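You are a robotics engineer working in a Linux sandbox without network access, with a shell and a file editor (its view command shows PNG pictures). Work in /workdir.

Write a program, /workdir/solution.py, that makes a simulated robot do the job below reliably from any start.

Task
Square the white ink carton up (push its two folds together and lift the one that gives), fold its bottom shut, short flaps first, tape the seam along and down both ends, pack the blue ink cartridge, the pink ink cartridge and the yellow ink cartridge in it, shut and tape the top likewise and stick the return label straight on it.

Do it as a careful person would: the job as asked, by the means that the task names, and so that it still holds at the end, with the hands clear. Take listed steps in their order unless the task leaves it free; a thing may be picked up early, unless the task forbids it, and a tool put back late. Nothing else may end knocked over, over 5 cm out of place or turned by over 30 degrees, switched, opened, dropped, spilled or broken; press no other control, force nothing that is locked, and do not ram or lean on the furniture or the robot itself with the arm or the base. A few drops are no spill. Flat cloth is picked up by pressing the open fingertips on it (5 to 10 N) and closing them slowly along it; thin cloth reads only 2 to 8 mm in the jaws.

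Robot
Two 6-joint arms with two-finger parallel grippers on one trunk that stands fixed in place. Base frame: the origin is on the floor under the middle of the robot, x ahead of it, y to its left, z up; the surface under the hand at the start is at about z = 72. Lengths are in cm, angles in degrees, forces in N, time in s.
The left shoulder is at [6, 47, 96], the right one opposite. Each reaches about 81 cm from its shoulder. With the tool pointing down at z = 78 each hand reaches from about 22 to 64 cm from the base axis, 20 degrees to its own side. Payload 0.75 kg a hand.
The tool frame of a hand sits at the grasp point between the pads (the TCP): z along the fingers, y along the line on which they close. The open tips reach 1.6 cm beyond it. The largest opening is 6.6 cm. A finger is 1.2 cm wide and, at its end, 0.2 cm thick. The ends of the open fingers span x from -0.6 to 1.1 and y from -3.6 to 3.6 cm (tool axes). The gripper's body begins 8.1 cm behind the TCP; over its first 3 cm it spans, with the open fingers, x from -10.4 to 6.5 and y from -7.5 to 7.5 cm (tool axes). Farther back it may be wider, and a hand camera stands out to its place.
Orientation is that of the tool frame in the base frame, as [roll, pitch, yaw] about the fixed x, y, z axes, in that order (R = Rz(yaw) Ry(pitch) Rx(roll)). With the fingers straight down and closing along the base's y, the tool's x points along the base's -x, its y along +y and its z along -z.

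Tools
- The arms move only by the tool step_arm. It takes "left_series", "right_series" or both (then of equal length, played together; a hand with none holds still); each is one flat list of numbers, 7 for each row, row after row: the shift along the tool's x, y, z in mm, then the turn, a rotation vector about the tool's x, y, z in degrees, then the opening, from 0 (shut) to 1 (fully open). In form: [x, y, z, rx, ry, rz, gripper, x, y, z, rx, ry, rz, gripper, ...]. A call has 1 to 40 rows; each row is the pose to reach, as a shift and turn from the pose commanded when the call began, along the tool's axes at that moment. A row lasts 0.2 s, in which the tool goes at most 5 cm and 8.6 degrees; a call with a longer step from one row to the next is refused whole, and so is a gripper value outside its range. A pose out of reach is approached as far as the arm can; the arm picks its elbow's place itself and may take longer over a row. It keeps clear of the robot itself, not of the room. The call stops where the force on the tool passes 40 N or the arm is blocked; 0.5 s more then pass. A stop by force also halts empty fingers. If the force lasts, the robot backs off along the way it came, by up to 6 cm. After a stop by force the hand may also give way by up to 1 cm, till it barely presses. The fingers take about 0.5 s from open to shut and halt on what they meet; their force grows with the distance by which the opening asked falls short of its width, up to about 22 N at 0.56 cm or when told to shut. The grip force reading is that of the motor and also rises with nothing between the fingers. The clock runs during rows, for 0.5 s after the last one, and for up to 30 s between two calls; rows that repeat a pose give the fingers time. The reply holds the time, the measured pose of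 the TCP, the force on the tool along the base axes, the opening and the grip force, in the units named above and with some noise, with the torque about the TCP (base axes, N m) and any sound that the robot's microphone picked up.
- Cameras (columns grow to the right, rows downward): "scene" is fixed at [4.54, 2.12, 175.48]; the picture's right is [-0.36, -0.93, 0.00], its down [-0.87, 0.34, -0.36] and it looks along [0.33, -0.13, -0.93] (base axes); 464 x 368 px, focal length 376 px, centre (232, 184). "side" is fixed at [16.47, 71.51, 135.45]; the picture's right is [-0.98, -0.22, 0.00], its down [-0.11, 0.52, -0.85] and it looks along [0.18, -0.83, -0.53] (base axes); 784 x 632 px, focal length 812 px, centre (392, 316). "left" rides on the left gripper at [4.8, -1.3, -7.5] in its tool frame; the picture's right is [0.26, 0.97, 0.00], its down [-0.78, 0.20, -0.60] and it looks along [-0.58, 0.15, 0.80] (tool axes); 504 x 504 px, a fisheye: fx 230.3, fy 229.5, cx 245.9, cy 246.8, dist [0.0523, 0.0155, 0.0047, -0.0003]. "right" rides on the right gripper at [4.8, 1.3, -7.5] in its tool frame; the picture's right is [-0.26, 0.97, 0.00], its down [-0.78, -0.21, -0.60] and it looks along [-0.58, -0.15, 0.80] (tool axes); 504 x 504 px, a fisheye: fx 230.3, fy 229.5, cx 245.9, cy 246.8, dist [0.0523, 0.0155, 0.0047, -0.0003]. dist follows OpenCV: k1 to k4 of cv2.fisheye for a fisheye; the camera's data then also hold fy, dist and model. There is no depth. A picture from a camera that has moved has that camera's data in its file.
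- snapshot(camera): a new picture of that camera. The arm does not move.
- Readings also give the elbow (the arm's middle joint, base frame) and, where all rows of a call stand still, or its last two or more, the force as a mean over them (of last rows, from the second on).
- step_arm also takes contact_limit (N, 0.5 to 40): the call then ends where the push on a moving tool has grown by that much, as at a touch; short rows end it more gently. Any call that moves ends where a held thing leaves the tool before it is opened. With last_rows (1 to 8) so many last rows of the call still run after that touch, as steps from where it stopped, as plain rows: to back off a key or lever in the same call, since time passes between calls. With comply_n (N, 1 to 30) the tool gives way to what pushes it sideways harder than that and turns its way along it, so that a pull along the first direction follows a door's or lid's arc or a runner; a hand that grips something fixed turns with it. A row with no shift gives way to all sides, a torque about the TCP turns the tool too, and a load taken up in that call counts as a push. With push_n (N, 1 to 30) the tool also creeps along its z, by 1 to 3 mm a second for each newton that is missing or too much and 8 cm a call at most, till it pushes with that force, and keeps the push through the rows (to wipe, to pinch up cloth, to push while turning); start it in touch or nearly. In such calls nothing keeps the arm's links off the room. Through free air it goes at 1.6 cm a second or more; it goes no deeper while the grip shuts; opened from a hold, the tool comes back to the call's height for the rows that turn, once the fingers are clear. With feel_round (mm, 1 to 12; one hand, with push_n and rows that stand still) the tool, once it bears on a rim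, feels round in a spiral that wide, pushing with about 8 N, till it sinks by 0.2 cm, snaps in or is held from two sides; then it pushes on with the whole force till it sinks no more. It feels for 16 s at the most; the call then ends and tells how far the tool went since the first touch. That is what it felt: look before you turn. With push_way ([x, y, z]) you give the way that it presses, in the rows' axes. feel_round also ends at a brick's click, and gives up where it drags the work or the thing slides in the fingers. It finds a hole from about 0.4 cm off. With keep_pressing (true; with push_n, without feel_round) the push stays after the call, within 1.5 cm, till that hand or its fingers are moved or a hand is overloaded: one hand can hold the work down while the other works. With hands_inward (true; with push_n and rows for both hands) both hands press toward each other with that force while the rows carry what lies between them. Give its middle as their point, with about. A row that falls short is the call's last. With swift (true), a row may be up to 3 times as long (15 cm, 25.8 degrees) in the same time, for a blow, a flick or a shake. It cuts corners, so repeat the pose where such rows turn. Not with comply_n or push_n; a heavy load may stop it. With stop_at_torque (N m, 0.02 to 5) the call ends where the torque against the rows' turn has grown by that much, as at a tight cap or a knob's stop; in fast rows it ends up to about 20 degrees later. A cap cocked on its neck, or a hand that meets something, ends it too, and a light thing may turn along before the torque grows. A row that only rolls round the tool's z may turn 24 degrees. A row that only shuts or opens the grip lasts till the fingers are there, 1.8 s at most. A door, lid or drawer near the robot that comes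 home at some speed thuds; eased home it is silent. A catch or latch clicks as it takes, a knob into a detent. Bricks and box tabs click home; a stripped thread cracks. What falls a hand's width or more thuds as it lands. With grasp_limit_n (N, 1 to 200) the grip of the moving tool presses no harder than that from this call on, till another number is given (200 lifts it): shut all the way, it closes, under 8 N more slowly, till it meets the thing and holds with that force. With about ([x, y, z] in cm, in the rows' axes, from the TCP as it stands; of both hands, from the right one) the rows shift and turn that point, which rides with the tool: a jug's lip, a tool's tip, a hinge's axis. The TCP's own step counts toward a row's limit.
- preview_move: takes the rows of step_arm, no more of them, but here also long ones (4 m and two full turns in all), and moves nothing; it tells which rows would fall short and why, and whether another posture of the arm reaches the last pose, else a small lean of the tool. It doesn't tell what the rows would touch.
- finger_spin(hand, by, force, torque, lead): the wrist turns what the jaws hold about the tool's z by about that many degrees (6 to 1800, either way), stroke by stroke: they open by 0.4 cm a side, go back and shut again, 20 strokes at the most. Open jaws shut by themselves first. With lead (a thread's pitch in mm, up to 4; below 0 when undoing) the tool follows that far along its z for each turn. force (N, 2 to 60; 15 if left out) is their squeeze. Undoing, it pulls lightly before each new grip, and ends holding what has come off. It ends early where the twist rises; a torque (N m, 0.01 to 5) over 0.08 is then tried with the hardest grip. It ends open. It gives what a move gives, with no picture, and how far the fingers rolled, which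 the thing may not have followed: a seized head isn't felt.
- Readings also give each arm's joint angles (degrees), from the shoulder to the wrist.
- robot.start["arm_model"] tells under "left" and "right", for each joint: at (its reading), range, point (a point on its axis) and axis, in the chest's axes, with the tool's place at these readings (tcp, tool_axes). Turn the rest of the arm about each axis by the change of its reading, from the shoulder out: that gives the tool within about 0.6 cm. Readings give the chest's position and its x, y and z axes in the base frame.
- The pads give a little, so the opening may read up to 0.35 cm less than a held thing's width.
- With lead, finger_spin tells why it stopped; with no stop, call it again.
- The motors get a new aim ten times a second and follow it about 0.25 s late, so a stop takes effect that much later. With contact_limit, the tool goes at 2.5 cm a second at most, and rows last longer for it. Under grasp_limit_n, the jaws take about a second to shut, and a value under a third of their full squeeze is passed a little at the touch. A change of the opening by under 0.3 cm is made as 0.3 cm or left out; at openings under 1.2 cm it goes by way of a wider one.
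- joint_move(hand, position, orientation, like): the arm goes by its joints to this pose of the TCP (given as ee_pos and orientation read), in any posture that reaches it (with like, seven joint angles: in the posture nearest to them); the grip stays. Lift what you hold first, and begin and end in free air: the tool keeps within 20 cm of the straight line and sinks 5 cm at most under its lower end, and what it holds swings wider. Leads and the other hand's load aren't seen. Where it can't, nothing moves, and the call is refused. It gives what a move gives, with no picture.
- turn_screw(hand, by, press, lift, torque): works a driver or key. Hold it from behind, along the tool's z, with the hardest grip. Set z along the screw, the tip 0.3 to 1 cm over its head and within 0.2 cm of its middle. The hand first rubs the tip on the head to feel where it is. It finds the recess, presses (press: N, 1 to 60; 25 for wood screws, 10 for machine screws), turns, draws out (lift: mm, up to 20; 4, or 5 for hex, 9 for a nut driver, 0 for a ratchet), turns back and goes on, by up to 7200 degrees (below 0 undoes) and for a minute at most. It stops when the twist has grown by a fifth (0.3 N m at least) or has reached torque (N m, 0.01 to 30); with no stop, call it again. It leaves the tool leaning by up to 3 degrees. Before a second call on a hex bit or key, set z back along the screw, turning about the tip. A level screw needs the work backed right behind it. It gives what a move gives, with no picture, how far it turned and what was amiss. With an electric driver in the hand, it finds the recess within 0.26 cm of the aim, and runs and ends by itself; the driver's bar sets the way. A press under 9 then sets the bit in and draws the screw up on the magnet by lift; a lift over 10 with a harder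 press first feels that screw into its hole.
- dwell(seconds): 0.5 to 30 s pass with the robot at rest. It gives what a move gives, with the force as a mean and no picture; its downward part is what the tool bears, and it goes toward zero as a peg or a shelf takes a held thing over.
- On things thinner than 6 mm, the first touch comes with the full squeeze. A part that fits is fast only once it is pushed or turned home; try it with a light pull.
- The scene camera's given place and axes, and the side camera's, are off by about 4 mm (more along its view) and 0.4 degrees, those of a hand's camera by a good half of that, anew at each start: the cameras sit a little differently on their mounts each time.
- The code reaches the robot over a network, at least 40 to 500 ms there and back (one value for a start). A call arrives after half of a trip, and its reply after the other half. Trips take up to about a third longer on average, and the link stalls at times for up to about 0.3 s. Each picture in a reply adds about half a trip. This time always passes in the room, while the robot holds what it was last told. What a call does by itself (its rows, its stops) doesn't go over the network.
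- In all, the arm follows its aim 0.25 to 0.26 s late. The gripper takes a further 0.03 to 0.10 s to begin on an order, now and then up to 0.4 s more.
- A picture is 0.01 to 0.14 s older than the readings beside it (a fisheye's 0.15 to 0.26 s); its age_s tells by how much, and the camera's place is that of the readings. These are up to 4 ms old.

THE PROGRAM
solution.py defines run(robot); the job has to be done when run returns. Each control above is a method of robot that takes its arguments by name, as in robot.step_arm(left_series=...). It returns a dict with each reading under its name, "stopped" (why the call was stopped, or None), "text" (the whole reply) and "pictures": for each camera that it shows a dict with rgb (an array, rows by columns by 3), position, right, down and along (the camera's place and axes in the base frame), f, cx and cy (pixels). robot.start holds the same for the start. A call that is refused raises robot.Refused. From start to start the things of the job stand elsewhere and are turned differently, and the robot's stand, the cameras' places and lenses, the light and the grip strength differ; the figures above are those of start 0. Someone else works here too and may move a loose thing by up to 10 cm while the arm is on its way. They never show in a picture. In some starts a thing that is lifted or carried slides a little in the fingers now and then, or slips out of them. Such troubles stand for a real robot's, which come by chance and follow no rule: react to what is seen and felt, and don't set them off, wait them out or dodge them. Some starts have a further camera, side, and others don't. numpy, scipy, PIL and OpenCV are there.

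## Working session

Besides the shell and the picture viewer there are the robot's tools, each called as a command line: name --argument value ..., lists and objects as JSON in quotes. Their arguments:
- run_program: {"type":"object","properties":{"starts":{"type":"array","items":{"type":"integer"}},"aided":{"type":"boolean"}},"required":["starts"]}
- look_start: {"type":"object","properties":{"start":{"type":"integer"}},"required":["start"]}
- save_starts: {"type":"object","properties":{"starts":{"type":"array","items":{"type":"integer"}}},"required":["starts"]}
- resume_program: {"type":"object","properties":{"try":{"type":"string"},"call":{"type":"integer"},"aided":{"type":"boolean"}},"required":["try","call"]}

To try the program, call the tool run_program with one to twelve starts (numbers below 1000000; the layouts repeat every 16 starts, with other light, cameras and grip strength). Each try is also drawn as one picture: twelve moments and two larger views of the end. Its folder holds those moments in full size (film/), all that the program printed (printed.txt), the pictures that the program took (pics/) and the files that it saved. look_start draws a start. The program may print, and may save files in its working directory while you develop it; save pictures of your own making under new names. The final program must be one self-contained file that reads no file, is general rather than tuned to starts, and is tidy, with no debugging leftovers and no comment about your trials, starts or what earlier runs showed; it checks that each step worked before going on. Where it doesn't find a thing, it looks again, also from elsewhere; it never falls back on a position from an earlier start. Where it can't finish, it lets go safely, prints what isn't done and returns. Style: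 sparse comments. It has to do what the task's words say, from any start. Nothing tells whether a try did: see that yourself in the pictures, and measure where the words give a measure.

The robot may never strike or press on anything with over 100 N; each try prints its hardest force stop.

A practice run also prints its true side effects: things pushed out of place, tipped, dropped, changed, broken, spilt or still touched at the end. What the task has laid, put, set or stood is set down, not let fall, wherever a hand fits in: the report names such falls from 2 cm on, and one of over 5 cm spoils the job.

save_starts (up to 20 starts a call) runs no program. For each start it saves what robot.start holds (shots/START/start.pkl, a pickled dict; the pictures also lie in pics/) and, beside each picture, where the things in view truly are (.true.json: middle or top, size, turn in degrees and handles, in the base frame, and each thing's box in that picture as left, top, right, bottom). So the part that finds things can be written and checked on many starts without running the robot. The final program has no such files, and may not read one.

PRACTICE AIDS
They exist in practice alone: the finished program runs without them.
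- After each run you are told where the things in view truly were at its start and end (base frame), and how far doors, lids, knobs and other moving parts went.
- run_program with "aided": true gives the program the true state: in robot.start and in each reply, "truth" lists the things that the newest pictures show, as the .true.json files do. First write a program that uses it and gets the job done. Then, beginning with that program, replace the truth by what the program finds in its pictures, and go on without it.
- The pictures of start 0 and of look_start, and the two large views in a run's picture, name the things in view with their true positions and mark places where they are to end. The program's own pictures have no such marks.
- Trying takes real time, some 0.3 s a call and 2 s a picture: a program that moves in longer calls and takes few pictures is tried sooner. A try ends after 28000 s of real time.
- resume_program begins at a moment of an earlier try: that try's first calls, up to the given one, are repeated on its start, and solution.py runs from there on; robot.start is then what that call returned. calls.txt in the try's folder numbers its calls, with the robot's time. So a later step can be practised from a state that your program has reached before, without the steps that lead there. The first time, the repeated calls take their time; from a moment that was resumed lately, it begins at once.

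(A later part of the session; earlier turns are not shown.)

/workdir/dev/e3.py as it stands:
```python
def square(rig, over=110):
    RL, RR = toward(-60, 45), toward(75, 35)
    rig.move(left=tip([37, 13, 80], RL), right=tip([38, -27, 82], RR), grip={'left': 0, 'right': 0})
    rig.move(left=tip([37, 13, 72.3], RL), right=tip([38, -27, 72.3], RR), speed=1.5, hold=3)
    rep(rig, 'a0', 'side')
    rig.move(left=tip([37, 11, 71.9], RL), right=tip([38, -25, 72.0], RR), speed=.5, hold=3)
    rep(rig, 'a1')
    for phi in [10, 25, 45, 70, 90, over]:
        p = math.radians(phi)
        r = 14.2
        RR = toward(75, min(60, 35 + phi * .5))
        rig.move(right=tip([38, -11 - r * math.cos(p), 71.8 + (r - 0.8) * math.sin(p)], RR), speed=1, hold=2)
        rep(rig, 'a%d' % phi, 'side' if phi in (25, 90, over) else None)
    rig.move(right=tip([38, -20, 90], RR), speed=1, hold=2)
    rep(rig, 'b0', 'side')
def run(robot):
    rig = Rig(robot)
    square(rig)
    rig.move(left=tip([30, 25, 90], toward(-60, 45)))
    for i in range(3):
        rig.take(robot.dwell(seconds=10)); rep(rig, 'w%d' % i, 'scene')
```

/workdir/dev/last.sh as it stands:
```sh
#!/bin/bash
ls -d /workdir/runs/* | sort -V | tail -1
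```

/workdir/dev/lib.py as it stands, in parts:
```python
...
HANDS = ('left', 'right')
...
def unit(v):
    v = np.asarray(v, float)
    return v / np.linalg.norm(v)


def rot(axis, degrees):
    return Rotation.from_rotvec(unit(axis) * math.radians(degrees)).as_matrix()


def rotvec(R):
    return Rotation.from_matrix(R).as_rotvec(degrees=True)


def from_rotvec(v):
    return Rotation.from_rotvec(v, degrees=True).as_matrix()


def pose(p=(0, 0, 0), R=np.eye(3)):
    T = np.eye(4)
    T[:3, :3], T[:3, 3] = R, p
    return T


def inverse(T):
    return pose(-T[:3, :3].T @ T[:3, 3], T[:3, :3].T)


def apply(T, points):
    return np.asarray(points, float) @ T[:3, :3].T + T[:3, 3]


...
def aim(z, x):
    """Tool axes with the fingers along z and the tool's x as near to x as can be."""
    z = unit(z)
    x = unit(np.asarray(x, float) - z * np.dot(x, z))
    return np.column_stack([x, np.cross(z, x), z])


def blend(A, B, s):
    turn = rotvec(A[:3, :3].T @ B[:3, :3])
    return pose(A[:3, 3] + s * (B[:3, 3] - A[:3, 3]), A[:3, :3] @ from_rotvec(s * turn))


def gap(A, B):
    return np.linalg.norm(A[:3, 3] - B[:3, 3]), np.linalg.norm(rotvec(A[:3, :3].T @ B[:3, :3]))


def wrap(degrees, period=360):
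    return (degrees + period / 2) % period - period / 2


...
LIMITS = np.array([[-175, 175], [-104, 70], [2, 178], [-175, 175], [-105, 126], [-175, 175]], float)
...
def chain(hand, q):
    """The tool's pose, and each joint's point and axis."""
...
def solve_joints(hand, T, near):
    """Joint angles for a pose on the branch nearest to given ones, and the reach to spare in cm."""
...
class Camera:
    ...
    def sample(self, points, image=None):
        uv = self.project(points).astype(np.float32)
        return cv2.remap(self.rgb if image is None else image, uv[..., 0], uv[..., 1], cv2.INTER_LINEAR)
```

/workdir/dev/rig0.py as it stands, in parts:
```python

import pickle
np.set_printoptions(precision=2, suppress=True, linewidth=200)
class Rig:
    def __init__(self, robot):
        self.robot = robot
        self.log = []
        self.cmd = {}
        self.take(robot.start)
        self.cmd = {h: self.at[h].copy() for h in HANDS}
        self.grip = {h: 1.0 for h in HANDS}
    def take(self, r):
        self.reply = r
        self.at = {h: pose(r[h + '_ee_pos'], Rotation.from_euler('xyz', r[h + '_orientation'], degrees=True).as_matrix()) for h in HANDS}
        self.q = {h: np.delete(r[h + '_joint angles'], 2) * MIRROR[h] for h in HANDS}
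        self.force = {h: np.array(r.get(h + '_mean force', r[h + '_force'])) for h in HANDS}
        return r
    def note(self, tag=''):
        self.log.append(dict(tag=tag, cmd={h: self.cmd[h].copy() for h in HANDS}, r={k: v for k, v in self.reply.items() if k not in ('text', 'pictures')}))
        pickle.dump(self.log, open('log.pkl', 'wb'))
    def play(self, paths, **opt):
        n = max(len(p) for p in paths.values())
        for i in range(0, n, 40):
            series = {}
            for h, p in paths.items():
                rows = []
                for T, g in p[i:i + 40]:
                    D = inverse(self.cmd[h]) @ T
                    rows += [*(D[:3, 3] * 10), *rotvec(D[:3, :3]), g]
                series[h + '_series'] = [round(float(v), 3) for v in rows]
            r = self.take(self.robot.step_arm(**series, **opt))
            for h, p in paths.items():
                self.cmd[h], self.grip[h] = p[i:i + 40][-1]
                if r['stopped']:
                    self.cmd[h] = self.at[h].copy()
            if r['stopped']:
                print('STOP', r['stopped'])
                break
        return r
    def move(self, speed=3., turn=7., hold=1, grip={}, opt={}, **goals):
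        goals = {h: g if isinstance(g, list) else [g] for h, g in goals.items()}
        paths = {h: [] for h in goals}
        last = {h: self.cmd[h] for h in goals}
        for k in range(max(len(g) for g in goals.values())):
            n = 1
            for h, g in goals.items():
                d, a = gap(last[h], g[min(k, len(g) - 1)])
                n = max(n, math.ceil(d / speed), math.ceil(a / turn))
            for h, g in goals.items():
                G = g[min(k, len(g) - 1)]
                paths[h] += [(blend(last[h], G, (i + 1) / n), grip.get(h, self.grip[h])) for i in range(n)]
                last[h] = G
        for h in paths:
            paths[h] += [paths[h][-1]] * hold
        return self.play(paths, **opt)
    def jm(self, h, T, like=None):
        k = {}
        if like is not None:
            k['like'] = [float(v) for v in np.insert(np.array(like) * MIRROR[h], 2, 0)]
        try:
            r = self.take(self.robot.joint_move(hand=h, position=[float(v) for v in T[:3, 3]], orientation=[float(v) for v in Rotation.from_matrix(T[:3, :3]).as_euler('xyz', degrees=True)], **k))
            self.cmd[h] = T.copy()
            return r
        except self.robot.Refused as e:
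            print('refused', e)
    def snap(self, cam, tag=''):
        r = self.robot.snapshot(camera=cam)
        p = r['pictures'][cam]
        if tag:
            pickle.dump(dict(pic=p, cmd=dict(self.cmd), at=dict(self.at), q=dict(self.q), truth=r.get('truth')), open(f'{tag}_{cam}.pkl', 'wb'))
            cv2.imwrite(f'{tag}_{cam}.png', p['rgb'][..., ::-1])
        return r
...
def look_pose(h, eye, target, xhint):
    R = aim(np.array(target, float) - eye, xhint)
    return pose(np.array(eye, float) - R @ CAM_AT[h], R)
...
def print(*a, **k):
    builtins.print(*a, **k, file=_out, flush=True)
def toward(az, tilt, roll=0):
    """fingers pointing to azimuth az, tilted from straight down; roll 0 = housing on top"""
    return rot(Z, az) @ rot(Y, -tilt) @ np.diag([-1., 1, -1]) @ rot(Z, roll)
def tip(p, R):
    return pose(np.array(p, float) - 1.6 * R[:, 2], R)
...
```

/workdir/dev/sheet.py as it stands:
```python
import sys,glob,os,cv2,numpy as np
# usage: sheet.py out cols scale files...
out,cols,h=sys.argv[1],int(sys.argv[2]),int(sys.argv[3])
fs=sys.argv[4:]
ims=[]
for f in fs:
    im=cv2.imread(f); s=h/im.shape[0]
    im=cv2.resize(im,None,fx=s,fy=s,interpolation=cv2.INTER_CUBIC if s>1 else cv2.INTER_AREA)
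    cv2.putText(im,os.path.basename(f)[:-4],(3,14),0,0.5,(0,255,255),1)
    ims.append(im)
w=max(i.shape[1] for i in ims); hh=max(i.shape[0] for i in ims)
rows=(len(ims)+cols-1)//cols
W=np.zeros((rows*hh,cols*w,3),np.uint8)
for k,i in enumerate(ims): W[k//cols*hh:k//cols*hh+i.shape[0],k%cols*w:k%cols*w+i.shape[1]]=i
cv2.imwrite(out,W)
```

```bash
cd /workdir; R=$(dev/last.sh); cat $R/out.txt; python3 dev/sheet.py v/a.png 3 480 $R/{a0,a25,a90,a110,b0}_side.png $R/w2_scene.png
```

```text
a0 l tip [36.1 11.7 76.4] d [ 0.9  1.3 -4.1] F [ 1. -1.  2.] | r tip [ 37.2 -28.2  75.7] d [ 0.8  1.2 -3.4] F [ 1.  0. 10.] |  C=[37.8, 0.0, 72.2]/-90.0/0 bb=0 bt=0 BW=178 fb=0 ft=0 in=[33.3, 0.0, 79.8]/-90.0 lb=0 lt=0 LW=2 rb=0
a1 l tip [36.  10.1 75.5] d [ 1.   0.9 -3.6] F [-2.  4.  2.] | r tip [ 37.1 -26.7  74.4] d [ 0.9  1.7 -2.4] F [-4. -2.  2.] |  C=[37.8, 0.0, 72.2]/-90.0/0 bb=0 bt=0 BW=178 fb=0 ft=0 in=[33.3, 0.0, 79.8]/-90.0 lb=0 lt=0 LW=2 rb=0
a10 l tip [36.1 10.  75.5] d [ 0.9  1.  -3.6] F [-2.  4.  2.] | r tip [ 37.1 -26.5  75.8] d [ 0.9  1.5 -1.7] F [ 4.  2. -4.] |  C=[37.8, 0.0, 72.2]/-90.0/0 bb=0 bt=0 BW=178 fb=0 ft=0 in=[33.3, 0.0, 79.8]/-90.0 lb=0 lt=0 LW=2 rb=0
a25 l tip [36.1 10.  75.5] d [ 0.9  1.  -3.6] F [-2.  3.  2.] | r tip [ 37.6 -25.1  79.1] d [ 0.4  1.2 -1.6] F [ 4.  2. -3.] |  C=[37.8, 0.0, 72.2]/-90.0/0 bb=0 bt=0 BW=178 fb=0 ft=0 in=[33.3, 0.0, 79.8]/-90.0 lb=0 lt=0 LW=2 rb=0
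a45 l tip [36.1 10.  75.5] d [ 0.9  1.  -3.6] F [-1.  2.  2.] | r tip [ 38.5 -22.4  82.5] d [-0.5  1.4 -1.2] F [ 3.  0. -3.] |  C=[37.8, 0.0, 72.2]/-90.0/0 bb=0 bt=0 BW=178 fb=0 ft=0 in=[33.3, 0.0, 79.8]/-90.0 lb=0 lt=0 LW=2 rb=0
a70 l tip [36.1  9.9 75.5] d [ 0.9  1.1 -3.6] F [-1.  2.  2.] | r tip [ 39.6 -17.4  84.8] d [-1.6  1.5 -0.4] F [-1. -1. -4.] |  C=[37.8, 0.0, 72.2]/-90.0/0 bb=0 bt=0 BW=178 fb=0 ft=0 in=[33.3, 0.0, 79.8]/-90.0 lb=0 lt=0 LW=2 rb=0
a90 l tip [36.1  9.9 75.5] d [ 0.9  1.1 -3.6] F [-1.  1.  2.] | r tip [ 40.8 -12.4  86.3] d [-2.8  1.4 -1.1] F [-4. -3.  2.] |  C=[37.8, 0.0, 72.2]/-90.0/0 bb=0 bt=0 BW=178 fb=0 ft=0 in=[33.3, 0.0, 79.8]/-90.0 lb=0 lt=0 LW=2 rb=0
a110 l tip [36.1  9.9 75.5] d [ 0.9  1.1 -3.6] F [-0.  2.  2.] | r tip [41.9 -7.9 85.3] d [-3.9  1.8 -0.9] F [-3. -4.  2.] |  C=[37.8, 0.0, 72.2]/-90.0/0 bb=0 bt=0 BW=178 fb=0 ft=0 in=[33.3, 0.0, 79.8]/-90.0 lb=0 lt=0 LW=2 rb=0
b0 l tip [36.1  9.9 75.4] d [ 0.9  1.1 -3.5] F [-1.  1.  1.] | r tip [ 39.7 -20.7  91.1] d [-1.7  0.7 -1.1] F [ 4.  3. -2.] |  C=[37.8, 0.0, 72.2]/-90.0/0 bb=0 bt=0 BW=178 fb=0 ft=0 in=[33.3, 0.0, 79.8]/-90.0 lb=0 lt=0 LW=2 rb=0
w0 l tip [28.9 21.  94.8] d [ 1.1  4.  -4.8] F [ 2. -3. -2.] | r tip [ 39.5 -20.8  91.1] d [-1.5  0.8 -1.1] F [ 3.  2. -2.] |  C=[37.8, 0.0, 72.2]/-90.0/0 bb=0 bt=0 BW=178 fb=0 ft=0 in=[33.3, 0.0, 79.8]/-90.0 lb=0 LW=2 rb=0
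w1 l tip [28.9 21.1 94.8] d [ 1.1  3.9 -4.8] F [ 2. -2. -1.] | r tip [ 39.5 -20.8  91.2] d [-1.5  0.8 -1.2] F [ 2.  1. -2.] |  C=[37.8, 0.0, 72.2]/-90.0/0 bb=0 bt=0 BW=178 fb=0 ft=0 in=[33.3, 0.0, 79.8]/-90.0 lb=0 LW=2 rb=0
w2 l tip [28.9 21.1 94.9] d [ 1.1  3.9 -4.9] F [ 1. -1. -1.] | r tip [ 39.6 -20.8  91.3] d [-1.6  0.8 -1.3] F [ 1.  1. -1.] |  C=[37.8, 0.0, 72.2]/-90.0/0 bb=0 bt=0 BW=178 fb=0 ft=0 in=[33.3, 0.0, 79.8]/-90.0 lb=0 LW=2 rb=0
```

View /workdir/v/a.png

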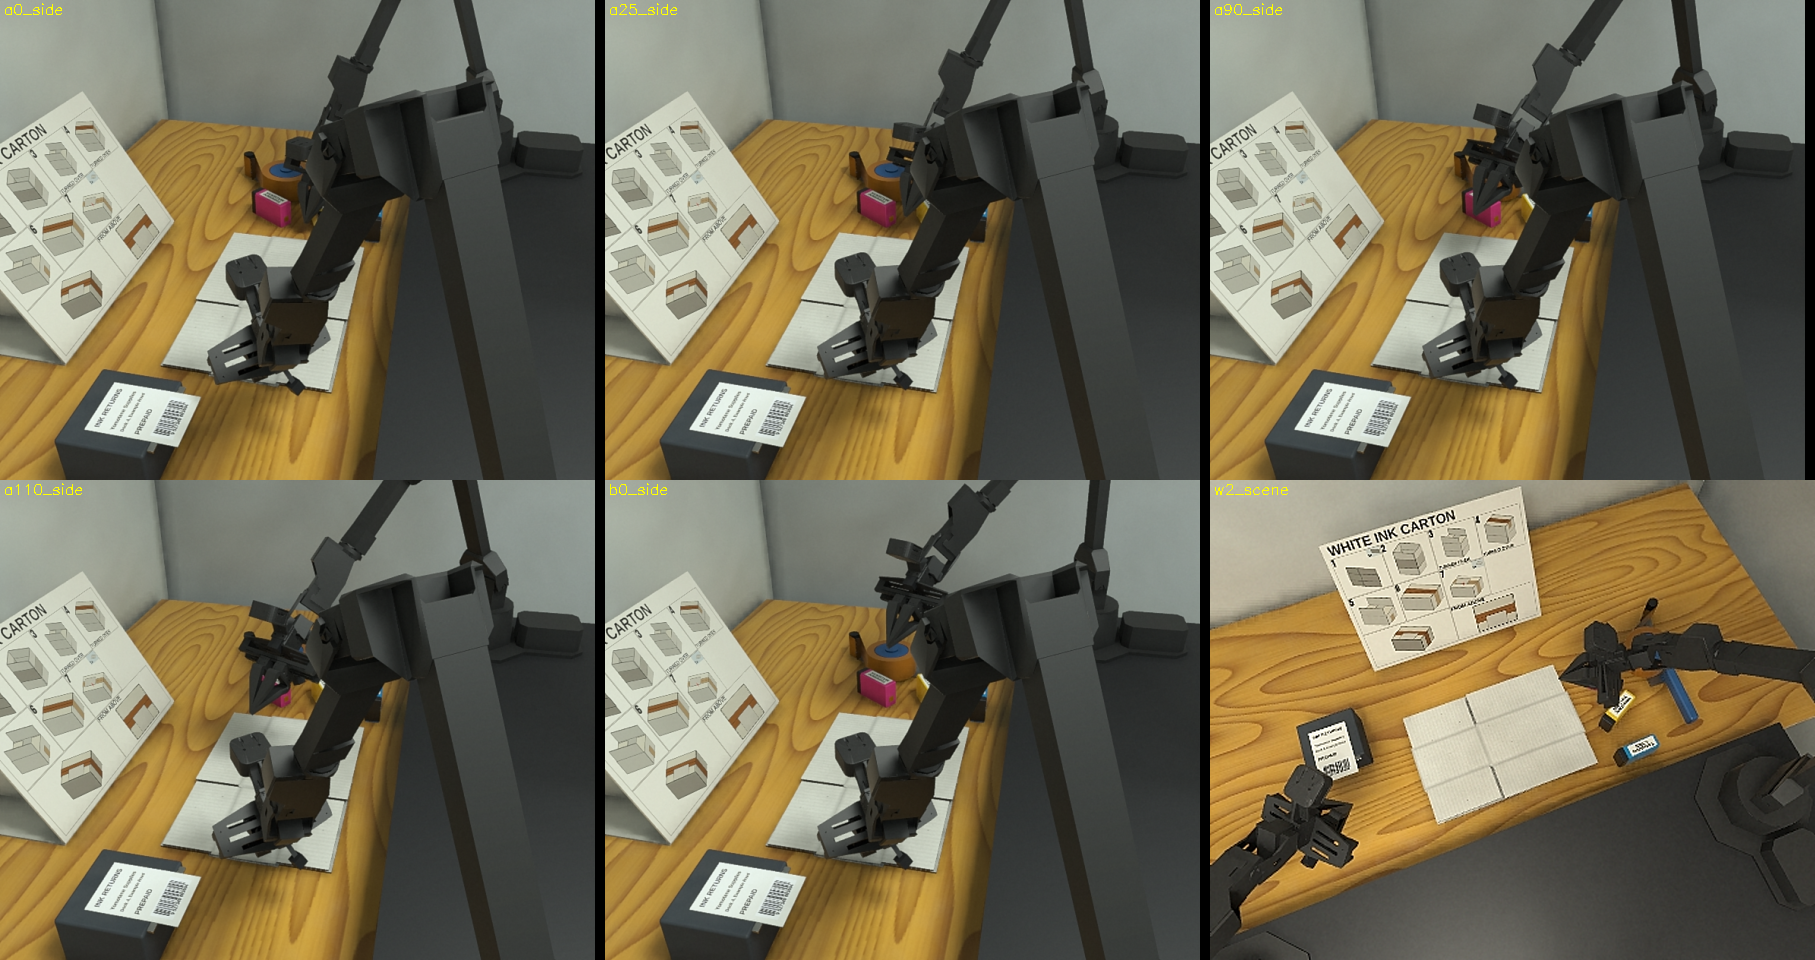

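```bash
cd /workdir; python3 - <<'E'
s=open('dev/rig0.py').read()
s=s.replace("""        self.reply = r
""","""        self.reply = r
        with open('replies.txt', 'a') as f: f.write(r['text'] + '\\n\\n')
""")
open('dev/rig0.py','w').write(s)
E
cat > dev/e3b.py <<'E'
def run(robot):
    rig = Rig(robot)
    RL, RR = toward(-60, 45), toward(75, 35)
    def sh():
        for h in HANDS:
            print(h, rig.at[h][:3,3]-rig.cmd[h][:3,3], rotvec(rig.at[h][:3,:3]@rig.cmd[h][:3,:3].T), rig.q[h], solve_joints(h, rig.cmd[h], rig.q[h]))
    rig.move(left=tip([37, 13, 80], RL), right=tip([38, -27, 82], RR), grip={'left': 0, 'right': 0})
    sh()
    rig.move(left=tip([37, 13, 80], RL), right=tip([38, -27, 82], RR), hold=10)
    sh()
    rig.move(left=tip([37, 13, 76], RL), right=tip([38, -27, 86], RR), hold=3)
    sh()
E
cat dev/lib.py dev/rig0.py dev/e3b.py > solution.py
```

```text
(no output)
```

run_program --starts '[0]'

```text
start 0: the program ran to its end; ended at 8 s after 3 calls; force stops 0; side effects: none; picture: runs/006_start0/film.png
truly, at the start (base frame, cm): white ink carton middle [37.8, 0.0, 72.2], turned -90.0 degrees; blue ink cartridge middle [24.3, -34.0, 74.6], turned 3.0 degrees; white ink carton inside top [33.3, 0.0, 79.8], turned -90.0 degrees; pink ink cartridge middle [45.3, -34.6, 74.6], turned -123.0 degrees; yellow ink cartridge middle [35.0, -33.7, 74.6], turned 21.0 degrees; return label middle [45.3, 25.5, 79.5], turned -90.0 degrees; white ink carton left wall middle [37.8, 3.5, 72.8], turned to 2.0 degrees (shut 90.0, open 0.0); white ink carton left bottom flap middle [29.3, 3.5, 72.8], turned to 0.0 degrees (shut 90.0, open 0.0); white ink carton front bottom flap middle [28.9, 0.0, 72.2], turned to 0.0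 degrees (shut 90.0, open 0.0); white ink carton left top flap middle [46.3, 3.5, 72.8], turned to 0.0 degrees (shut 90.0, open 0.0); blue tape gun middle [41.2, -47.3, 74.9], turned -2.0 degrees; white ink carton front top flap middle [46.7, 0.0, 72.2], turned to 0.0 degrees (shut 90.0, open 0.0); white ink carton right bottom flap middle [29.3, -18.5, 72.4], turned to -0.0 degrees (shut 90.0, open 0.0); white ink carton back wall middle [37.8, -15.0, 73.1], turned to 178.0 degrees (shut 90.0, open 0.0); white ink carton back bottom flap middle [28.9, -15.0, 73.1], turned to 0.0 degrees (shut 90.0, open 0.0); label feeder middle [47.9, 25.5, 75.7], turned -90.0 degrees
truly, at the end (base frame, cm): white ink carton middle [37.8, 0.0, 72.2], turned -90.0 degrees; blue ink cartridge middle [24.3, -34.0, 74.6], turned 3.0 degrees; white ink carton inside top [33.3, 0.0, 79.8], turned -90.0 degrees; pink ink cartridge middle [45.3, -34.6, 74.6], turned -123.0 degrees; yellow ink cartridge middle [35.0, -33.7, 74.6], turned 21.0 degrees; return label middle [45.3, 25.5, 79.5], turned -90.0 degrees; white ink carton left wall middle [37.8, 3.5, 72.8], turned to 2.0 degrees (shut 90.0, open 0.0); white ink carton left bottom flap middle [29.3, 3.5, 72.8], turned to 0.0 degrees (shut 90.0, open 0.0); white ink carton left top flap middle [46.3, 3.5, 72.8], turned to 0.0 degrees (shut 90.0, open 0.0); white ink carton front bottom flap middle [28.9, 0.0, 72.2], turned to 0.0 degrees (shut 90.0, open 0.0); white ink carton front top flap middle [46.7, 0.0, 72.2], turned to 0.0 degrees (shut 90.0, open 0.0); label feeder middle [47.9, 25.5, 75.7], turned -90.0 degrees; white ink carton right wall middle [37.8, -18.5, 72.4], turned to 2.0 degrees (shut 90.0, open 0.0); white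 ink carton right bottom flap middle [29.3, -18.5, 72.4], turned to -0.0 degrees (shut 90.0, open 0.0); white ink carton back wall middle [37.8, -15.0, 73.1], turned to 178.0 degrees (shut 90.0, open 0.0); white ink carton right top flap middle [46.3, -18.5, 72.4], turned to -0.0 degrees (shut 90.0, open 0.0)
truly, parts that move: white ink carton left wall turns from 90 (shut) to 0 (open) degrees: 2 at the start, 2 to 2 on the way, 2 at the end; white ink carton left bottom flap turns from 90 (shut) to 0 (open) degrees: 0 at the start, 0 to 0 on the way, 0 at the end; white ink carton front bottom flap turns from 90 (shut) to 0 (open) degrees: 0 at the start, 0 to 0 on the way, 0 at the end; white ink carton left top flap turns from 90 (shut) to 0 (open) degrees: 0 at the start, 0 to 0 on the way, 0 at the end; white ink carton front top flap turns from 90 (shut) to 0 (open) degrees: 0 at the start, 0 to 0 on the way, 0 at the end; white ink carton right bottom flap turns from 90 (shut) to 0 (open) degrees: -0 at the start, -0 to -0 on the way, -0 at the end; white ink carton back wall turns from 90 (shut) to 0 (open) degrees: 178 at the start, 178 to 178 on the way, 178 at the end; white ink carton back bottom flap turns from 90 (shut) to 0 (open) degrees: 0 at the start, 0 to 0 on the way, 0 at the end
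```

```bash
cd /workdir; R=$(dev/last.sh); cat $R/out.txt; grep -vE "^(left|right)_|^chest" $R/replies.txt
```

```text
left [-0.25 -1.95  3.4 ] [ 4.1   8.02 10.66] [-47.3  16.9 121.9 -45.1   6.1  43.8] (array([-41.65,  22.15, 129.05,  41.96, -19.45, -27.09]), np.float64(29.298355265396726))
right [-0.27 -0.63  2.82] [ -3.55   4.06 -12.03] [ 18.4   5.2 131.9  47.6  30.9 -83. ] (array([  15.62,   12.56,  131.61,   63.82,   33.37, -113.66]), np.float64(30.464013644732375))
left [-0.26 -1.89  3.34] [ 4.23  8.02 10.63] [-47.3  16.9 122.  -45.    6.1  43.8] (array([-41.65,  22.15, 129.05,  41.96, -19.45, -27.09]), np.float64(29.298355265396726))
right [-0.35 -0.68  2.76] [ -3.61   4.18 -12.07] [ 18.4   5.2 131.9  47.7  30.9 -83. ] (array([  15.62,   12.56,  131.61,   63.82,   33.37, -113.66]), np.float64(30.464013644732375))
left [-0.46 -1.76  4.05] [ 3.78  7.29 10.97] [ -47.7   21.8  123.6 -130.6    4.7  129.3] (array([ -41.65,   29.79,  128.28, -148.16,   24.96,  163.82]), np.float64(28.949066321692175))
right [-0.65 -0.82  1.24] [ -4.44   6.06 -12.15] [ 18.3   1.5 129.8  39.6  36.5 -73.1] (array([  15.62,    5.95,  129.98,   53.91,   37.65, -101.52]), np.float64(29.720469218981))
time_s: 0.0

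time_s: 3.0
left hand out of reach, approached as far as the arm can: row 10 (row 10: the arm can't take that pose from this posture; short by 0.5 cm and 2.0 degrees)
left joints allow a turn about the tool's z of: [140.0, -220.0]
right joints allow a turn about the tool's z of: [260.0, -90.0]

time_s: 6.0
left joints allow a turn about the tool's z of: [140.0, -220.0]
right joints allow a turn about the tool's z of: [260.0, -90.0]

time_s: 8.1
left joints allow a turn about the tool's z of: [50.0, -310.0]
right joints allow a turn about the tool's z of: [240.0, -100.0]
```

```bash
cd /workdir; python3 - <<'E'
s=open('dev/lib.py').read()
s=s.replace('''def rot(axis, degrees):
    return Rotation.from_rotvec(unit(axis) * math.radians(degrees)).as_matrix()


def rotvec(R):
    return Rotation.from_matrix(R).as_rotvec(degrees=True)


def from_rotvec(v):
    return Rotation.from_rotvec(v, degrees=True).as_matrix()
''','''def from_rotvec(v):
    return cv2.Rodrigues(np.radians(np.asarray(v, float)))[0]


def rot(axis, degrees):
    return from_rotvec(unit(axis) * degrees)


def rotvec(R):
    return Rotation.from_matrix(R).as_rotvec(degrees=True)
''')
s=s.replace('''def gap(A, B):
    return np.linalg.norm(A[:3, 3] - B[:3, 3]), np.linalg.norm(rotvec(A[:3, :3].T @ B[:3, :3]))
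''','''def gap(A, B):
    cos = ((A[:3, :3] * B[:3, :3]).sum() - 1) / 2
    return np.linalg.norm(A[:3, 3] - B[:3, 3]), math.degrees(math.acos(min(1, max(-1, cos))))
''')
open('dev/lib.py','w').write(s)
s=open('dev/rig0.py').read()
a=s.index('    def play(');b=s.index('    def jm(')
s=s[:a]+'''    def play(self, paths, **opt):
        n = max(len(p) for p in paths.values())
        for i in range(0, n, 40):
            series = {}
            for h, p in paths.items():
                rows = []
                for T, g, q in p[i:i + 40]:
                    D = inverse(self.cmd[h]) @ T
                    rows += [*(D[:3, 3] * 10), *rotvec(D[:3, :3]), g]
                series[h + '_series'] = [round(float(v), 4) for v in rows]
            r = self.take(self.robot.step_arm(**series, **opt))
            short = re.search(r'out of reach.*?row (\\d+)', r['text'])
            for h, p in paths.items():
                self.cmd[h], self.grip[h], self.qc[h] = p[i:i + 40][int(short[1]) - 1 if short else -1]
                if r['stopped']:
                    self.cmd[h], self.qc[h] = self.at[h].copy(), self.q[h].copy()
            extra = [l for l in r['text'].split('\\n') if not re.match(r'(left|right)_|chest|time_s|(left|right) joints allow', l)]
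            if extra: print('  !!', extra)
            if r['stopped'] or short:
                break
        for h in paths:
            if np.abs(self.q[h] - self.qc[h]).max() > 25:
                print('  !! posture', h, self.q[h], self.qc[h])
                self.qc[h] = solve_joints(h, self.cmd[h], self.q[h])[0]
        self.note()
        return r
    def rows(self, curves, speed, turn, grip, start):
        """curves: hand -> f(s, q_near) -> (T, q)"""
        def cost(a, b):
            c = 0
            for h in curves:
                d, t = gap(a[h][0], b[h][0])
                c = max(c, d / speed, t / turn, np.abs(a[h][1] - b[h][1]).max() / 14)
            return c
        out, s, ds, last = [], 0., 1., start
        while s < 1 - 1e-9:
            ds = min(ds * 1.5, 1 - s)
            for _ in range(12):
                new = {h: f(s + ds, last[h][1]) for h, f in curves.items()}
                c = cost(last, new)
                if c <= 1: break
                ds *= max(0.3, 0.97 / c)
            s += ds; last = new
            out.append(new)
        return out
    def move(self, speed=3., turn=7., hold=1, grip={}, opt={}, joint=False, **goals):
        goals = {h: g if isinstance(g, list) else [g] for h, g in goals.items()}
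        last = {h: (self.cmd[h], self.qc[h]) for h in goals}
        out = []
        for k in range(max(len(g) for g in goals.values())):
            curves = {}
            for h, g in goals.items():
                G = g[min(k, len(g) - 1)]
                A, qa = last[h]
                if joint or G.shape == (6,):
                    qb = G if G.shape == (6,) else best_joints(h, G, qa)
                    fix = inverse(chain(h, qa)[0]) @ A
                    curves[h] = lambda s, near, h=h, qa=qa, qb=qb: (chain(h, qa + s * (qb - qa))[0], qa + s * (qb - qa))
                else:
                    curves[h] = lambda s, near, h=h, A=A, G=G: (blend(A, G, s), solve_joints(h, blend(A, G, s), near)[0])
            out += self.rows(curves, speed, turn, grip, last)
            last = out[-1]
        out += [out[-1]] * hold
        paths = {h: [(o[h][0], grip.get(h, self.grip[h]), o[h][1]) for o in out] for h in goals}
        for h in goals:
            Q = np.array([p[2] for p in paths[h]])
            if (Q < LIMITS[:, 0]).any() or (Q > LIMITS[:, 1]).any(): print('  !! limits', h, Q.min(0), Q.max(0))
        return self.play(paths, **opt)
    def jaws(self, n=4, opt={}, **g):
        return self.move(hold=n, grip=g, opt=opt, **{h: self.cmd[h] for h in g})
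'''+s[b:]
s=s.replace("        self.grip = {h: 1.0 for h in HANDS}\n","        self.grip = {h: 1.0 for h in HANDS}\n        self.qc = {h: solve_joints(h, self.cmd[h], self.q[h])[0] for h in HANDS}\n")
s=s.replace("            self.cmd[h] = T.copy()\n","            self.cmd[h] = T.copy(); self.qc[h] = solve_joints(h, T, self.q[h])[0]\n")
s=s.replace("import pickle\n","""import pickle, re
def best_joints(h, T, near):
    q = solve_joints(h, T, near)[0]
    opts = [wrap(q), wrap(q * [1, 1, 1, 1, -1, 1] + [0, 0, 0, 180, 0, 180])]
    return min(opts, key=lambda q: np.abs(q - near).sum() + 30 * np.maximum(0, np.maximum(LIMITS[:, 0] + 25 - q, q - LIMITS[:, 1] + 25))[3:].sum())
""",1)
open('dev/rig0.py','w').write(s)
s=open('dev/e3.py').read()
s=s.replace("toward(-60, 45), toward(75, 35)","toward(-90, 40), toward(90, 15)").replace("grip={'left': 0, 'right': 0})","grip={'left': 0, 'right': 0}, joint=True)").replace("toward(75, min(60, 35 + phi * .5))","toward(90, min(60, 20 + phi * .7))").replace("toward(-60, 45)","toward(-90, 40)").replace('[38, -27,','[39, -27,')
open('dev/e3.py','w').write(s)
E
cat dev/lib.py dev/rig0.py dev/e3.py > solution.py
```

```text
(no output)
```

run_program --starts '[0]' --aided true

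```text
start 0: the program ran to its end; ended at 64 s after 22 calls; force stops 1, the hardest at 40 N; side effects: ink carton right is still touched; picture: runs/007_start0/film.png
truly, at the start (base frame, cm): white ink carton middle [37.8, 0.0, 72.2], turned -90.0 degrees; blue ink cartridge middle [24.3, -34.0, 74.6], turned 3.0 degrees; white ink carton inside top [33.3, 0.0, 79.8], turned -90.0 degrees; pink ink cartridge middle [45.3, -34.6, 74.6], turned -123.0 degrees; yellow ink cartridge middle [35.0, -33.7, 74.6], turned 21.0 degrees; return label middle [45.3, 25.5, 79.5], turned -90.0 degrees; white ink carton left wall middle [37.8, 3.5, 72.8], turned to 2.0 degrees (shut 90.0, open 0.0); white ink carton left bottom flap middle [29.3, 3.5, 72.8], turned to 0.0 degrees (shut 90.0, open 0.0); white ink carton front bottom flap middle [28.9, 0.0, 72.2], turned to 0.0 degrees (shut 90.0, open 0.0); white ink carton left top flap middle [46.3, 3.5, 72.8], turned to 0.0 degrees (shut 90.0, open 0.0); blue tape gun middle [41.2, -47.3, 74.9], turned -2.0 degrees; white ink carton front top flap middle [46.7, 0.0, 72.2], turned to 0.0 degrees (shut 90.0, open 0.0); white ink carton right bottom flap middle [29.3, -18.5, 72.4], turned to -0.0 degrees (shut 90.0, open 0.0); white ink carton back wall middle [37.8, -15.0, 73.1], turned to 178.0 degrees (shut 90.0, open 0.0); white ink carton back bottom flap middle [28.9, -15.0, 73.1], turned to 0.0 degrees (shut 90.0, open 0.0); label feeder middle [47.9, 25.5, 75.7], turned -90.0 degrees
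truly, at the end (base frame, cm): white ink carton middle [38.2, 2.1, 77.4], turned -93.0 degrees; blue ink cartridge middle [24.3, -34.0, 74.6], turned 3.0 degrees; white ink carton inside top [34.0, 6.0, 84.2], turned -93.0 degrees; pink ink cartridge middle [45.3, -34.6, 74.6], turned -123.0 degrees; yellow ink cartridge middle [35.0, -33.7, 74.6], turned 21.0 degrees; return label middle [45.3, 25.6, 79.5], turned -91.0 degrees; white ink carton right wall middle [37.5, -14.0, 86.6], turned to 2.0 degrees (shut 90.0, open 0.0); white ink carton right top flap middle [46.0, -14.3, 86.6], turned to -0.0 degrees (shut 90.0, open 0.0); white ink carton back wall middle [37.7, -10.5, 85.4], turned to 178.0 degrees (shut 90.0, open 0.0); white ink carton right bottom flap middle [29.0, -13.5, 86.6], turned to -0.0 degrees (shut 90.0, open 0.0); white ink carton back top flap middle [46.5, -11.0, 85.4], turned to 0.0 degrees (shut 90.0, open 0.0); white ink carton back bottom flap middle [28.8, -10.1, 85.4], turned to 0.0 degrees (shut 90.0, open 0.0); label feeder middle [47.9, 25.6, 75.7], turned -91.0 degrees; white ink carton left bottom flap middle [29.9, 5.9, 76.3], turned to 0.0 degrees (shut 90.0, open 0.0); white ink carton left wall middle [38.4, 5.5, 76.3], turned to 2.0 degrees (shut 90.0, open 0.0); white ink carton front top flap middle [47.1, 1.7, 77.4], turned to 0.0 degrees (shut 90.0, open 0.0)
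truly, parts that move: white ink carton left wall turns from 90 (shut) to 0 (open) degrees: 2 at the start, 2 to 2.1 on the way, 2 at the end; white ink carton left bottom flap turns from 90 (shut) to 0 (open) degrees: 0 at the start, 0 to 0 on the way, 0 at the end; white ink carton front bottom flap turns from 90 (shut) to 0 (open) degrees: 0 at the start, 0 to 0 on the way, 0 at the end; white ink carton left top flap turns from 90 (shut) to 0 (open) degrees: 0 at the start, 0 to 0 on the way, 0 at the end; white ink carton front top flap turns from 90 (shut) to 0 (open) degrees: 0 at the start, 0 to 0 on the way, 0 at the end; white ink carton right bottom flap turns from 90 (shut) to 0 (open) degrees: -0 at the start, -0 to -0 on the way, -0 at the end; white ink carton back wall turns from 90 (shut) to 0 (open) degrees: 178 at the start, 178 to 178 on the way, 178 at the end; white ink carton back bottom flap turns from 90 (shut) to 0 (open) degrees: 0 at the start, 0 to 0 on the way, 0 at the end
```

```bash
cd /workdir; R=$(dev/last.sh); cat $R/out.txt; python3 dev/sheet.py v/a.png 3 400 $R/{a0,a25,a90,a110,b0}_side.png $R/w2_scene.png
```

```text
a0 l tip [37.  12.5 73.4] d [-0.   0.5 -1.1] F [-6.  2.  9.] | r tip [ 39.  -26.9  72.7] d [-0.  -0.1 -0.4] F [-1. -0.  2.] |  C=[37.8, 0.0, 72.2]/-90.0/0 bb=0 bt=0 BW=178 fb=0 ft=0 in=[33.3, 0.0, 79.8]/-90.0 lb=0 lt=0 LW=2 rb=0
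a1 l tip [37.1 11.5 72.7] d [-0.1 -0.5 -0.8] F [-10.  20.  15.] | r tip [ 38.5 -25.9  72.3] d [-0.5  0.9 -0.3] F [ -6. -14.  13.] |  C=[38.0, 0.3, 72.2]/-91.0/0 bb=0 bt=0 BW=178 fb=0 ft=0 in=[33.5, 0.4, 79.8]/-91.0 lb=0 lt=0 LW=2 rb=0
a10 l tip [37.3 11.4 72.7] d [-0.3 -0.4 -0.8] F [-7. 15. 12.] | r tip [ 38.1 -25.9  73. ] d [-0.1  0.9  1.1] F [ 5. -8. -5.] |  C=[38.0, 0.2, 72.4]/-92.0/1 bb=0 bt=0 BW=178 fb=0 ft=0 in=[33.5, 0.5, 80.1]/-92.0 lb=0 lt=0 LW=2 rb=0
a25 l tip [37.4 11.5 72.7] d [-0.4 -0.5 -0.8] F [-9. 21. 18.] | r tip [ 38.5 -25.6  76.3] d [-0.5  1.7  1.2] F [  4. -20.  -2.] |  bb=0 bt=0 BW=178 fb=0 ft=0 in=[33.7, 1.2, 81.0]/-91.0 lb=0 lt=0 LW=2 rb=0
a45 l tip [37.7 11.8 72.7] d [-0.7 -0.8 -0.8] F [-10.  27.  23.] | r tip [ 40.2 -24.4  80.5] d [-2.2  3.3  0.7] F [  4. -37.   5.] |  bb=0 bt=0 BW=178 fb=0 ft=0 in=[34.3, 2.5, 82.1]/-89.0 lb=0 lt=0 LW=2 rb=0
  !! ['stops so far: 1, the hardest at 40 N', 'stopped in row 3 (right hand): the force on the tool passed its limit at 40 N (the readings are from after the stop); the commanded pose is now the measured one']
a70 l tip [37.7 11.8 72.7] d [-0.7 -0.8 -0.8] F [-1.  1.  1.] | r tip [ 40.7 -24.3  81. ] d [0. 0. 0.] F [1. 0. 0.] |  bb=0 bt=0 BW=178 fb=0 ft=0 in=[34.5, 2.6, 82.2]/-89.0 lb=0 lt=0 LW=2 rb=0
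  !! ['stops so far: 2, the hardest at 40 N', 'stopped in row 9 (right hand): the arm was blocked (hand on something outside); the commanded pose is now the measured one']
a90 l tip [37.7 12.  72.7] d [-0.7 -1.  -0.8] F [-1.  1.  2.] | r tip [ 43.1 -23.4  82.3] d [0. 0. 0.] F [ 3. -0. -0.] |  bb=0 bt=0 BW=178 fb=0 ft=0 in=[35.0, 3.0, 82.6]/-85.0 lb=0 lt=0 LW=2 rb=0
  !! ['stops so far: 3, the hardest at 40 N', 'stopped in row 9 (right hand): the arm was blocked (hand on something outside); the commanded pose is now the measured one']
a110 l tip [37.7 12.2 72.7] d [-0.7 -1.2 -0.8] F [0. 1. 2.] | r tip [ 45.  -22.6  83.2] d [0. 0. 0.] F [ 4.  0. -1.] |  C=[40.2, 1.7, 75.5]/-82.0/17 bb=0 bt=0 BW=178 fb=0 ft=0 in=[35.5, 3.3, 82.8]/-82.0 lb=0 lt=0 LW=2 rb=0
  !! ['stops so far: 3, the hardest at 40 N']
b0 l tip [37.7 12.2 72.7] d [-0.7 -1.2 -0.8] F [-1.  0.  1.] | r tip [ 38.  -20.2  89.4] d [0.  0.2 0.6] F [ 5.  1. -3.] |  bb=0 bt=0 BW=178 fb=0 ft=0 in=[34.0, 5.9, 84.1]/-92.0 lb=0 lt=0 LW=2 rb=0
  !! ['stops so far: 3, the hardest at 40 N']
w0 l tip [30.4 26.4 90.3] d [-0.4 -1.4 -0.3] F [ 4. -2. -2.] | r tip [ 37.8 -20.2  89.5] d [0.2 0.2 0.5] F [ 3.  0. -3.] |  bb=0 bt=0 BW=178 fb=0 ft=0 in=[34.0, 6.0, 84.1]/-93.0 lb=0 lt=0 LW=2 rb=0
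w1 l tip [30.4 26.4 90.4] d [-0.4 -1.4 -0.4] F [ 2. -1. -2.] | r tip [ 37.8 -20.2  89.6] d [0.2 0.2 0.4] F [ 2.  0. -2.] |  bb=0 bt=0 BW=178 fb=0 ft=0 in=[34.0, 6.0, 84.2]/-93.0 lb=0 lt=0 LW=2 rb=0
w2 l tip [30.4 26.4 90.4] d [-0.4 -1.4 -0.4] F [ 2. -1. -1.] | r tip [ 37.8 -20.1  89.7] d [0.2 0.1 0.3] F [ 1.  0. -2.] |  bb=0 bt=0 BW=178 fb=0 ft=0 in=[34.0, 6.0, 84.2]/-93.0 lb=0 lt=0 LW=2 rb=0
```

View /workdir/v/a.png

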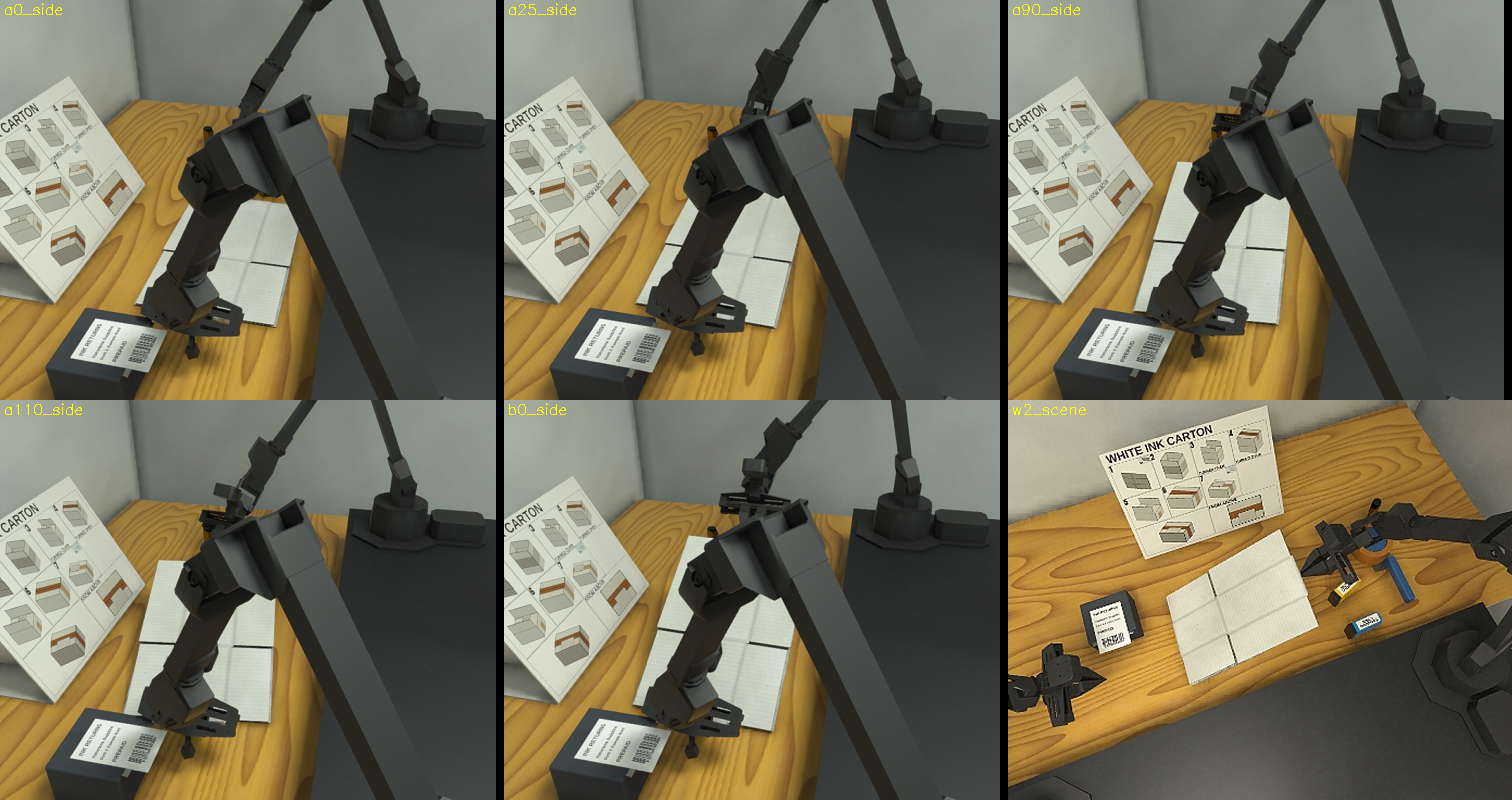

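```bash
cd /workdir; cat > dev/e4.py <<'E'
def run(robot):
    rig = Rig(robot)
    L = look_pose('left', [38, 4, 97], [38, -15, 97], [0, 0, -1])
    rig.move(left=L, joint=True, hold=3)
    rig.snap('left', 'self1')
    for i, (xh, g) in enumerate([([-1,0,0], 1), ([-1,0,0], 0), ([0,1,0], 0), ([0,1,0], 1)]):
        rig.move(right=pose([38, -18, 90], aim(-Z, xh)), joint=True, hold=5, grip={'right': g})
        rig.snap('left', 'h%d' % i); rig.snap('right', 'h%d' % i); rig.snap('side', 'h%d' % i)
        print(rig.reply['right_opening'])
    rig.move(right=pose([38, -11, 96], aim(-Z, [0,1,0])), joint=True, hold=5)
    rig.snap('left', 'h4')
    rig.move(right=pose([38, -11, 96], aim(-Z, [-1,0,0])), joint=True, hold=5, grip={'right': 0})
    rig.snap('left', 'h5')
E
cat dev/lib.py dev/rig0.py dev/e4.py > solution.py
cat > dev/a4.py <<'E'
import sys,glob; sys.path.insert(0,'/workdir/dev')
from lib import *
import pickle
R=sys.argv[1]
def rect(tag,ax,u0,u1,v0,v1,s,cam='left',off=0):
    d=pickle.load(open(f'{R}/{tag}_{cam}.pkl','rb')); c=Camera(d['pic'])
    us=np.arange(u0,u1,1/s); vs=np.arange(v0,v1,1/s)
    U,V=np.meshgrid(us,vs); G=np.zeros(U.shape+(3,)); G[...,ax]=U; G[...,2]=V; G[...,1-ax]=off
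    im=c.sample(apply(d['at']['right'],G))[...,::-1].copy()
    im=np.clip((im/255.)**0.5*255,0,255).astype(np.uint8)
    for x in range(math.ceil(u0),int(u1)+1):
        for y in range(math.ceil(v0),int(v1)+1):
            cv2.circle(im,(int((x-u0)*s),int((y-v0)*s)),1 if x%5 or y%5 else 2,(0,255,0) if x or y else (0,0,255),-1)
    return im
a=np.hstack([rect('h0',0,-14,9,-22,4,22,off=3.3),rect('h2',1,-11.5,11.5,-22,4,22),rect('h3',1,-11.5,11.5,-22,4,22)])
b=np.hstack([rect('h5',0,-5.75,5.75,-8,3,66),rect('h4',1,-5.75,5.75,-8,3,66)])
w=min(a.shape[1],b.shape[1])
cv2.imwrite('/workdir/v/a.png',np.vstack([a[:,:w],b[:,:w]]))
E
```

```text
(no output)
```

run_program --starts '[0]'

```text
start 0: the program ran to its end; ended at 31 s after 22 calls; force stops 0; side effects: none; picture: runs/008_start0/film.png
truly, at the start (base frame, cm): white ink carton middle [37.8, 0.0, 72.2], turned -90.0 degrees; blue ink cartridge middle [24.3, -34.0, 74.6], turned 3.0 degrees; white ink carton inside top [33.3, 0.0, 79.8], turned -90.0 degrees; pink ink cartridge middle [45.3, -34.6, 74.6], turned -123.0 degrees; yellow ink cartridge middle [35.0, -33.7, 74.6], turned 21.0 degrees; return label middle [45.3, 25.5, 79.5], turned -90.0 degrees; white ink carton left wall middle [37.8, 3.5, 72.8], turned to 2.0 degrees (shut 90.0, open 0.0); white ink carton left bottom flap middle [29.3, 3.5, 72.8], turned to 0.0 degrees (shut 90.0, open 0.0); white ink carton front bottom flap middle [28.9, 0.0, 72.2], turned to 0.0 degrees (shut 90.0, open 0.0); white ink carton left top flap middle [46.3, 3.5, 72.8], turned to 0.0 degrees (shut 90.0, open 0.0); blue tape gun middle [41.2, -47.3, 74.9], turned -2.0 degrees; white ink carton front top flap middle [46.7, 0.0, 72.2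], turned to 0.0 degrees (shut 90.0, open 0.0); white ink carton right bottom flap middle [29.3, -18.5, 72.4], turned to -0.0 degrees (shut 90.0, open 0.0); white ink carton back wall middle [37.8, -15.0, 73.1], turned to 178.0 degrees (shut 90.0, open 0.0); white ink carton back bottom flap middle [28.9, -15.0, 73.1], turned to 0.0 degrees (shut 90.0, open 0.0); label feeder middle [47.9, 25.5, 75.7], turned -90.0 degrees
truly, at the end (base frame, cm): white ink carton middle [37.8, 0.0, 72.2], turned -90.0 degrees; blue ink cartridge middle [24.3, -34.0, 74.6], turned 3.0 degrees; white ink carton inside top [33.3, 0.0, 79.8], turned -90.0 degrees; pink ink cartridge middle [45.3, -34.6, 74.6], turned -123.0 degrees; yellow ink cartridge middle [35.0, -33.7, 74.6], turned 21.0 degrees; return label middle [45.3, 25.5, 79.5], turned -90.0 degrees; white ink carton back wall middle [37.8, -15.0, 73.1], turned to 178.0 degrees (shut 90.0, open 0.0); white ink carton back top flap middle [46.7, -15.0, 73.1], turned to 0.0 degrees (shut 90.0, open 0.0); white ink carton back bottom flap middle [28.9, -15.0, 73.1], turned to 0.0 degrees (shut 90.0, open 0.0); white ink carton left wall middle [37.8, 3.5, 72.8], turned to 2.0 degrees (shut 90.0, open 0.0); white ink carton front top flap middle [46.7, 0.0, 72.2], turned to 0.0 degrees (shut 90.0, open 0.0); white ink carton front bottom flap middle [28.9, 0.0, 72.2], turned to 0.0 degrees (shut 90.0, open 0.0); white ink carton left top flap middle [46.3, 3.5, 72.8], turned to 0.0 degrees (shut 90.0, open 0.0); white ink carton left bottom flap middle [29.3, 3.5, 72.8], turned to 0.0 degrees (shut 90.0, open 0.0); carton leaflet middle [73.7, -7.5, 85.3], turned -90.0 degrees; label feeder middle [47.9, 25.5, 75.7], turned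 -90.0 degrees
truly, parts that move: white ink carton left wall turns from 90 (shut) to 0 (open) degrees: 2 at the start, 2 to 2 on the way, 2 at the end; white ink carton left bottom flap turns from 90 (shut) to 0 (open) degrees: 0 at the start, 0 to 0 on the way, 0 at the end; white ink carton front bottom flap turns from 90 (shut) to 0 (open) degrees: 0 at the start, 0 to 0 on the way, 0 at the end; white ink carton left top flap turns from 90 (shut) to 0 (open) degrees: 0 at the start, 0 to 0 on the way, 0 at the end; white ink carton front top flap turns from 90 (shut) to 0 (open) degrees: 0 at the start, 0 to 0 on the way, 0 at the end; white ink carton right bottom flap turns from 90 (shut) to 0 (open) degrees: -0 at the start, -0 to -0 on the way, -0 at the end; white ink carton back wall turns from 90 (shut) to 0 (open) degrees: 178 at the start, 178 to 178 on the way, 178 at the end; white ink carton back bottom flap turns from 90 (shut) to 0 (open) degrees: 0 at the start, 0 to 0 on the way, 0 at the end
```

```bash
cd /workdir; R=$(dev/last.sh); cat $R/out.txt; python3 dev/a4.py $R
```

```text
6.59
0.0
0.0
6.59
```

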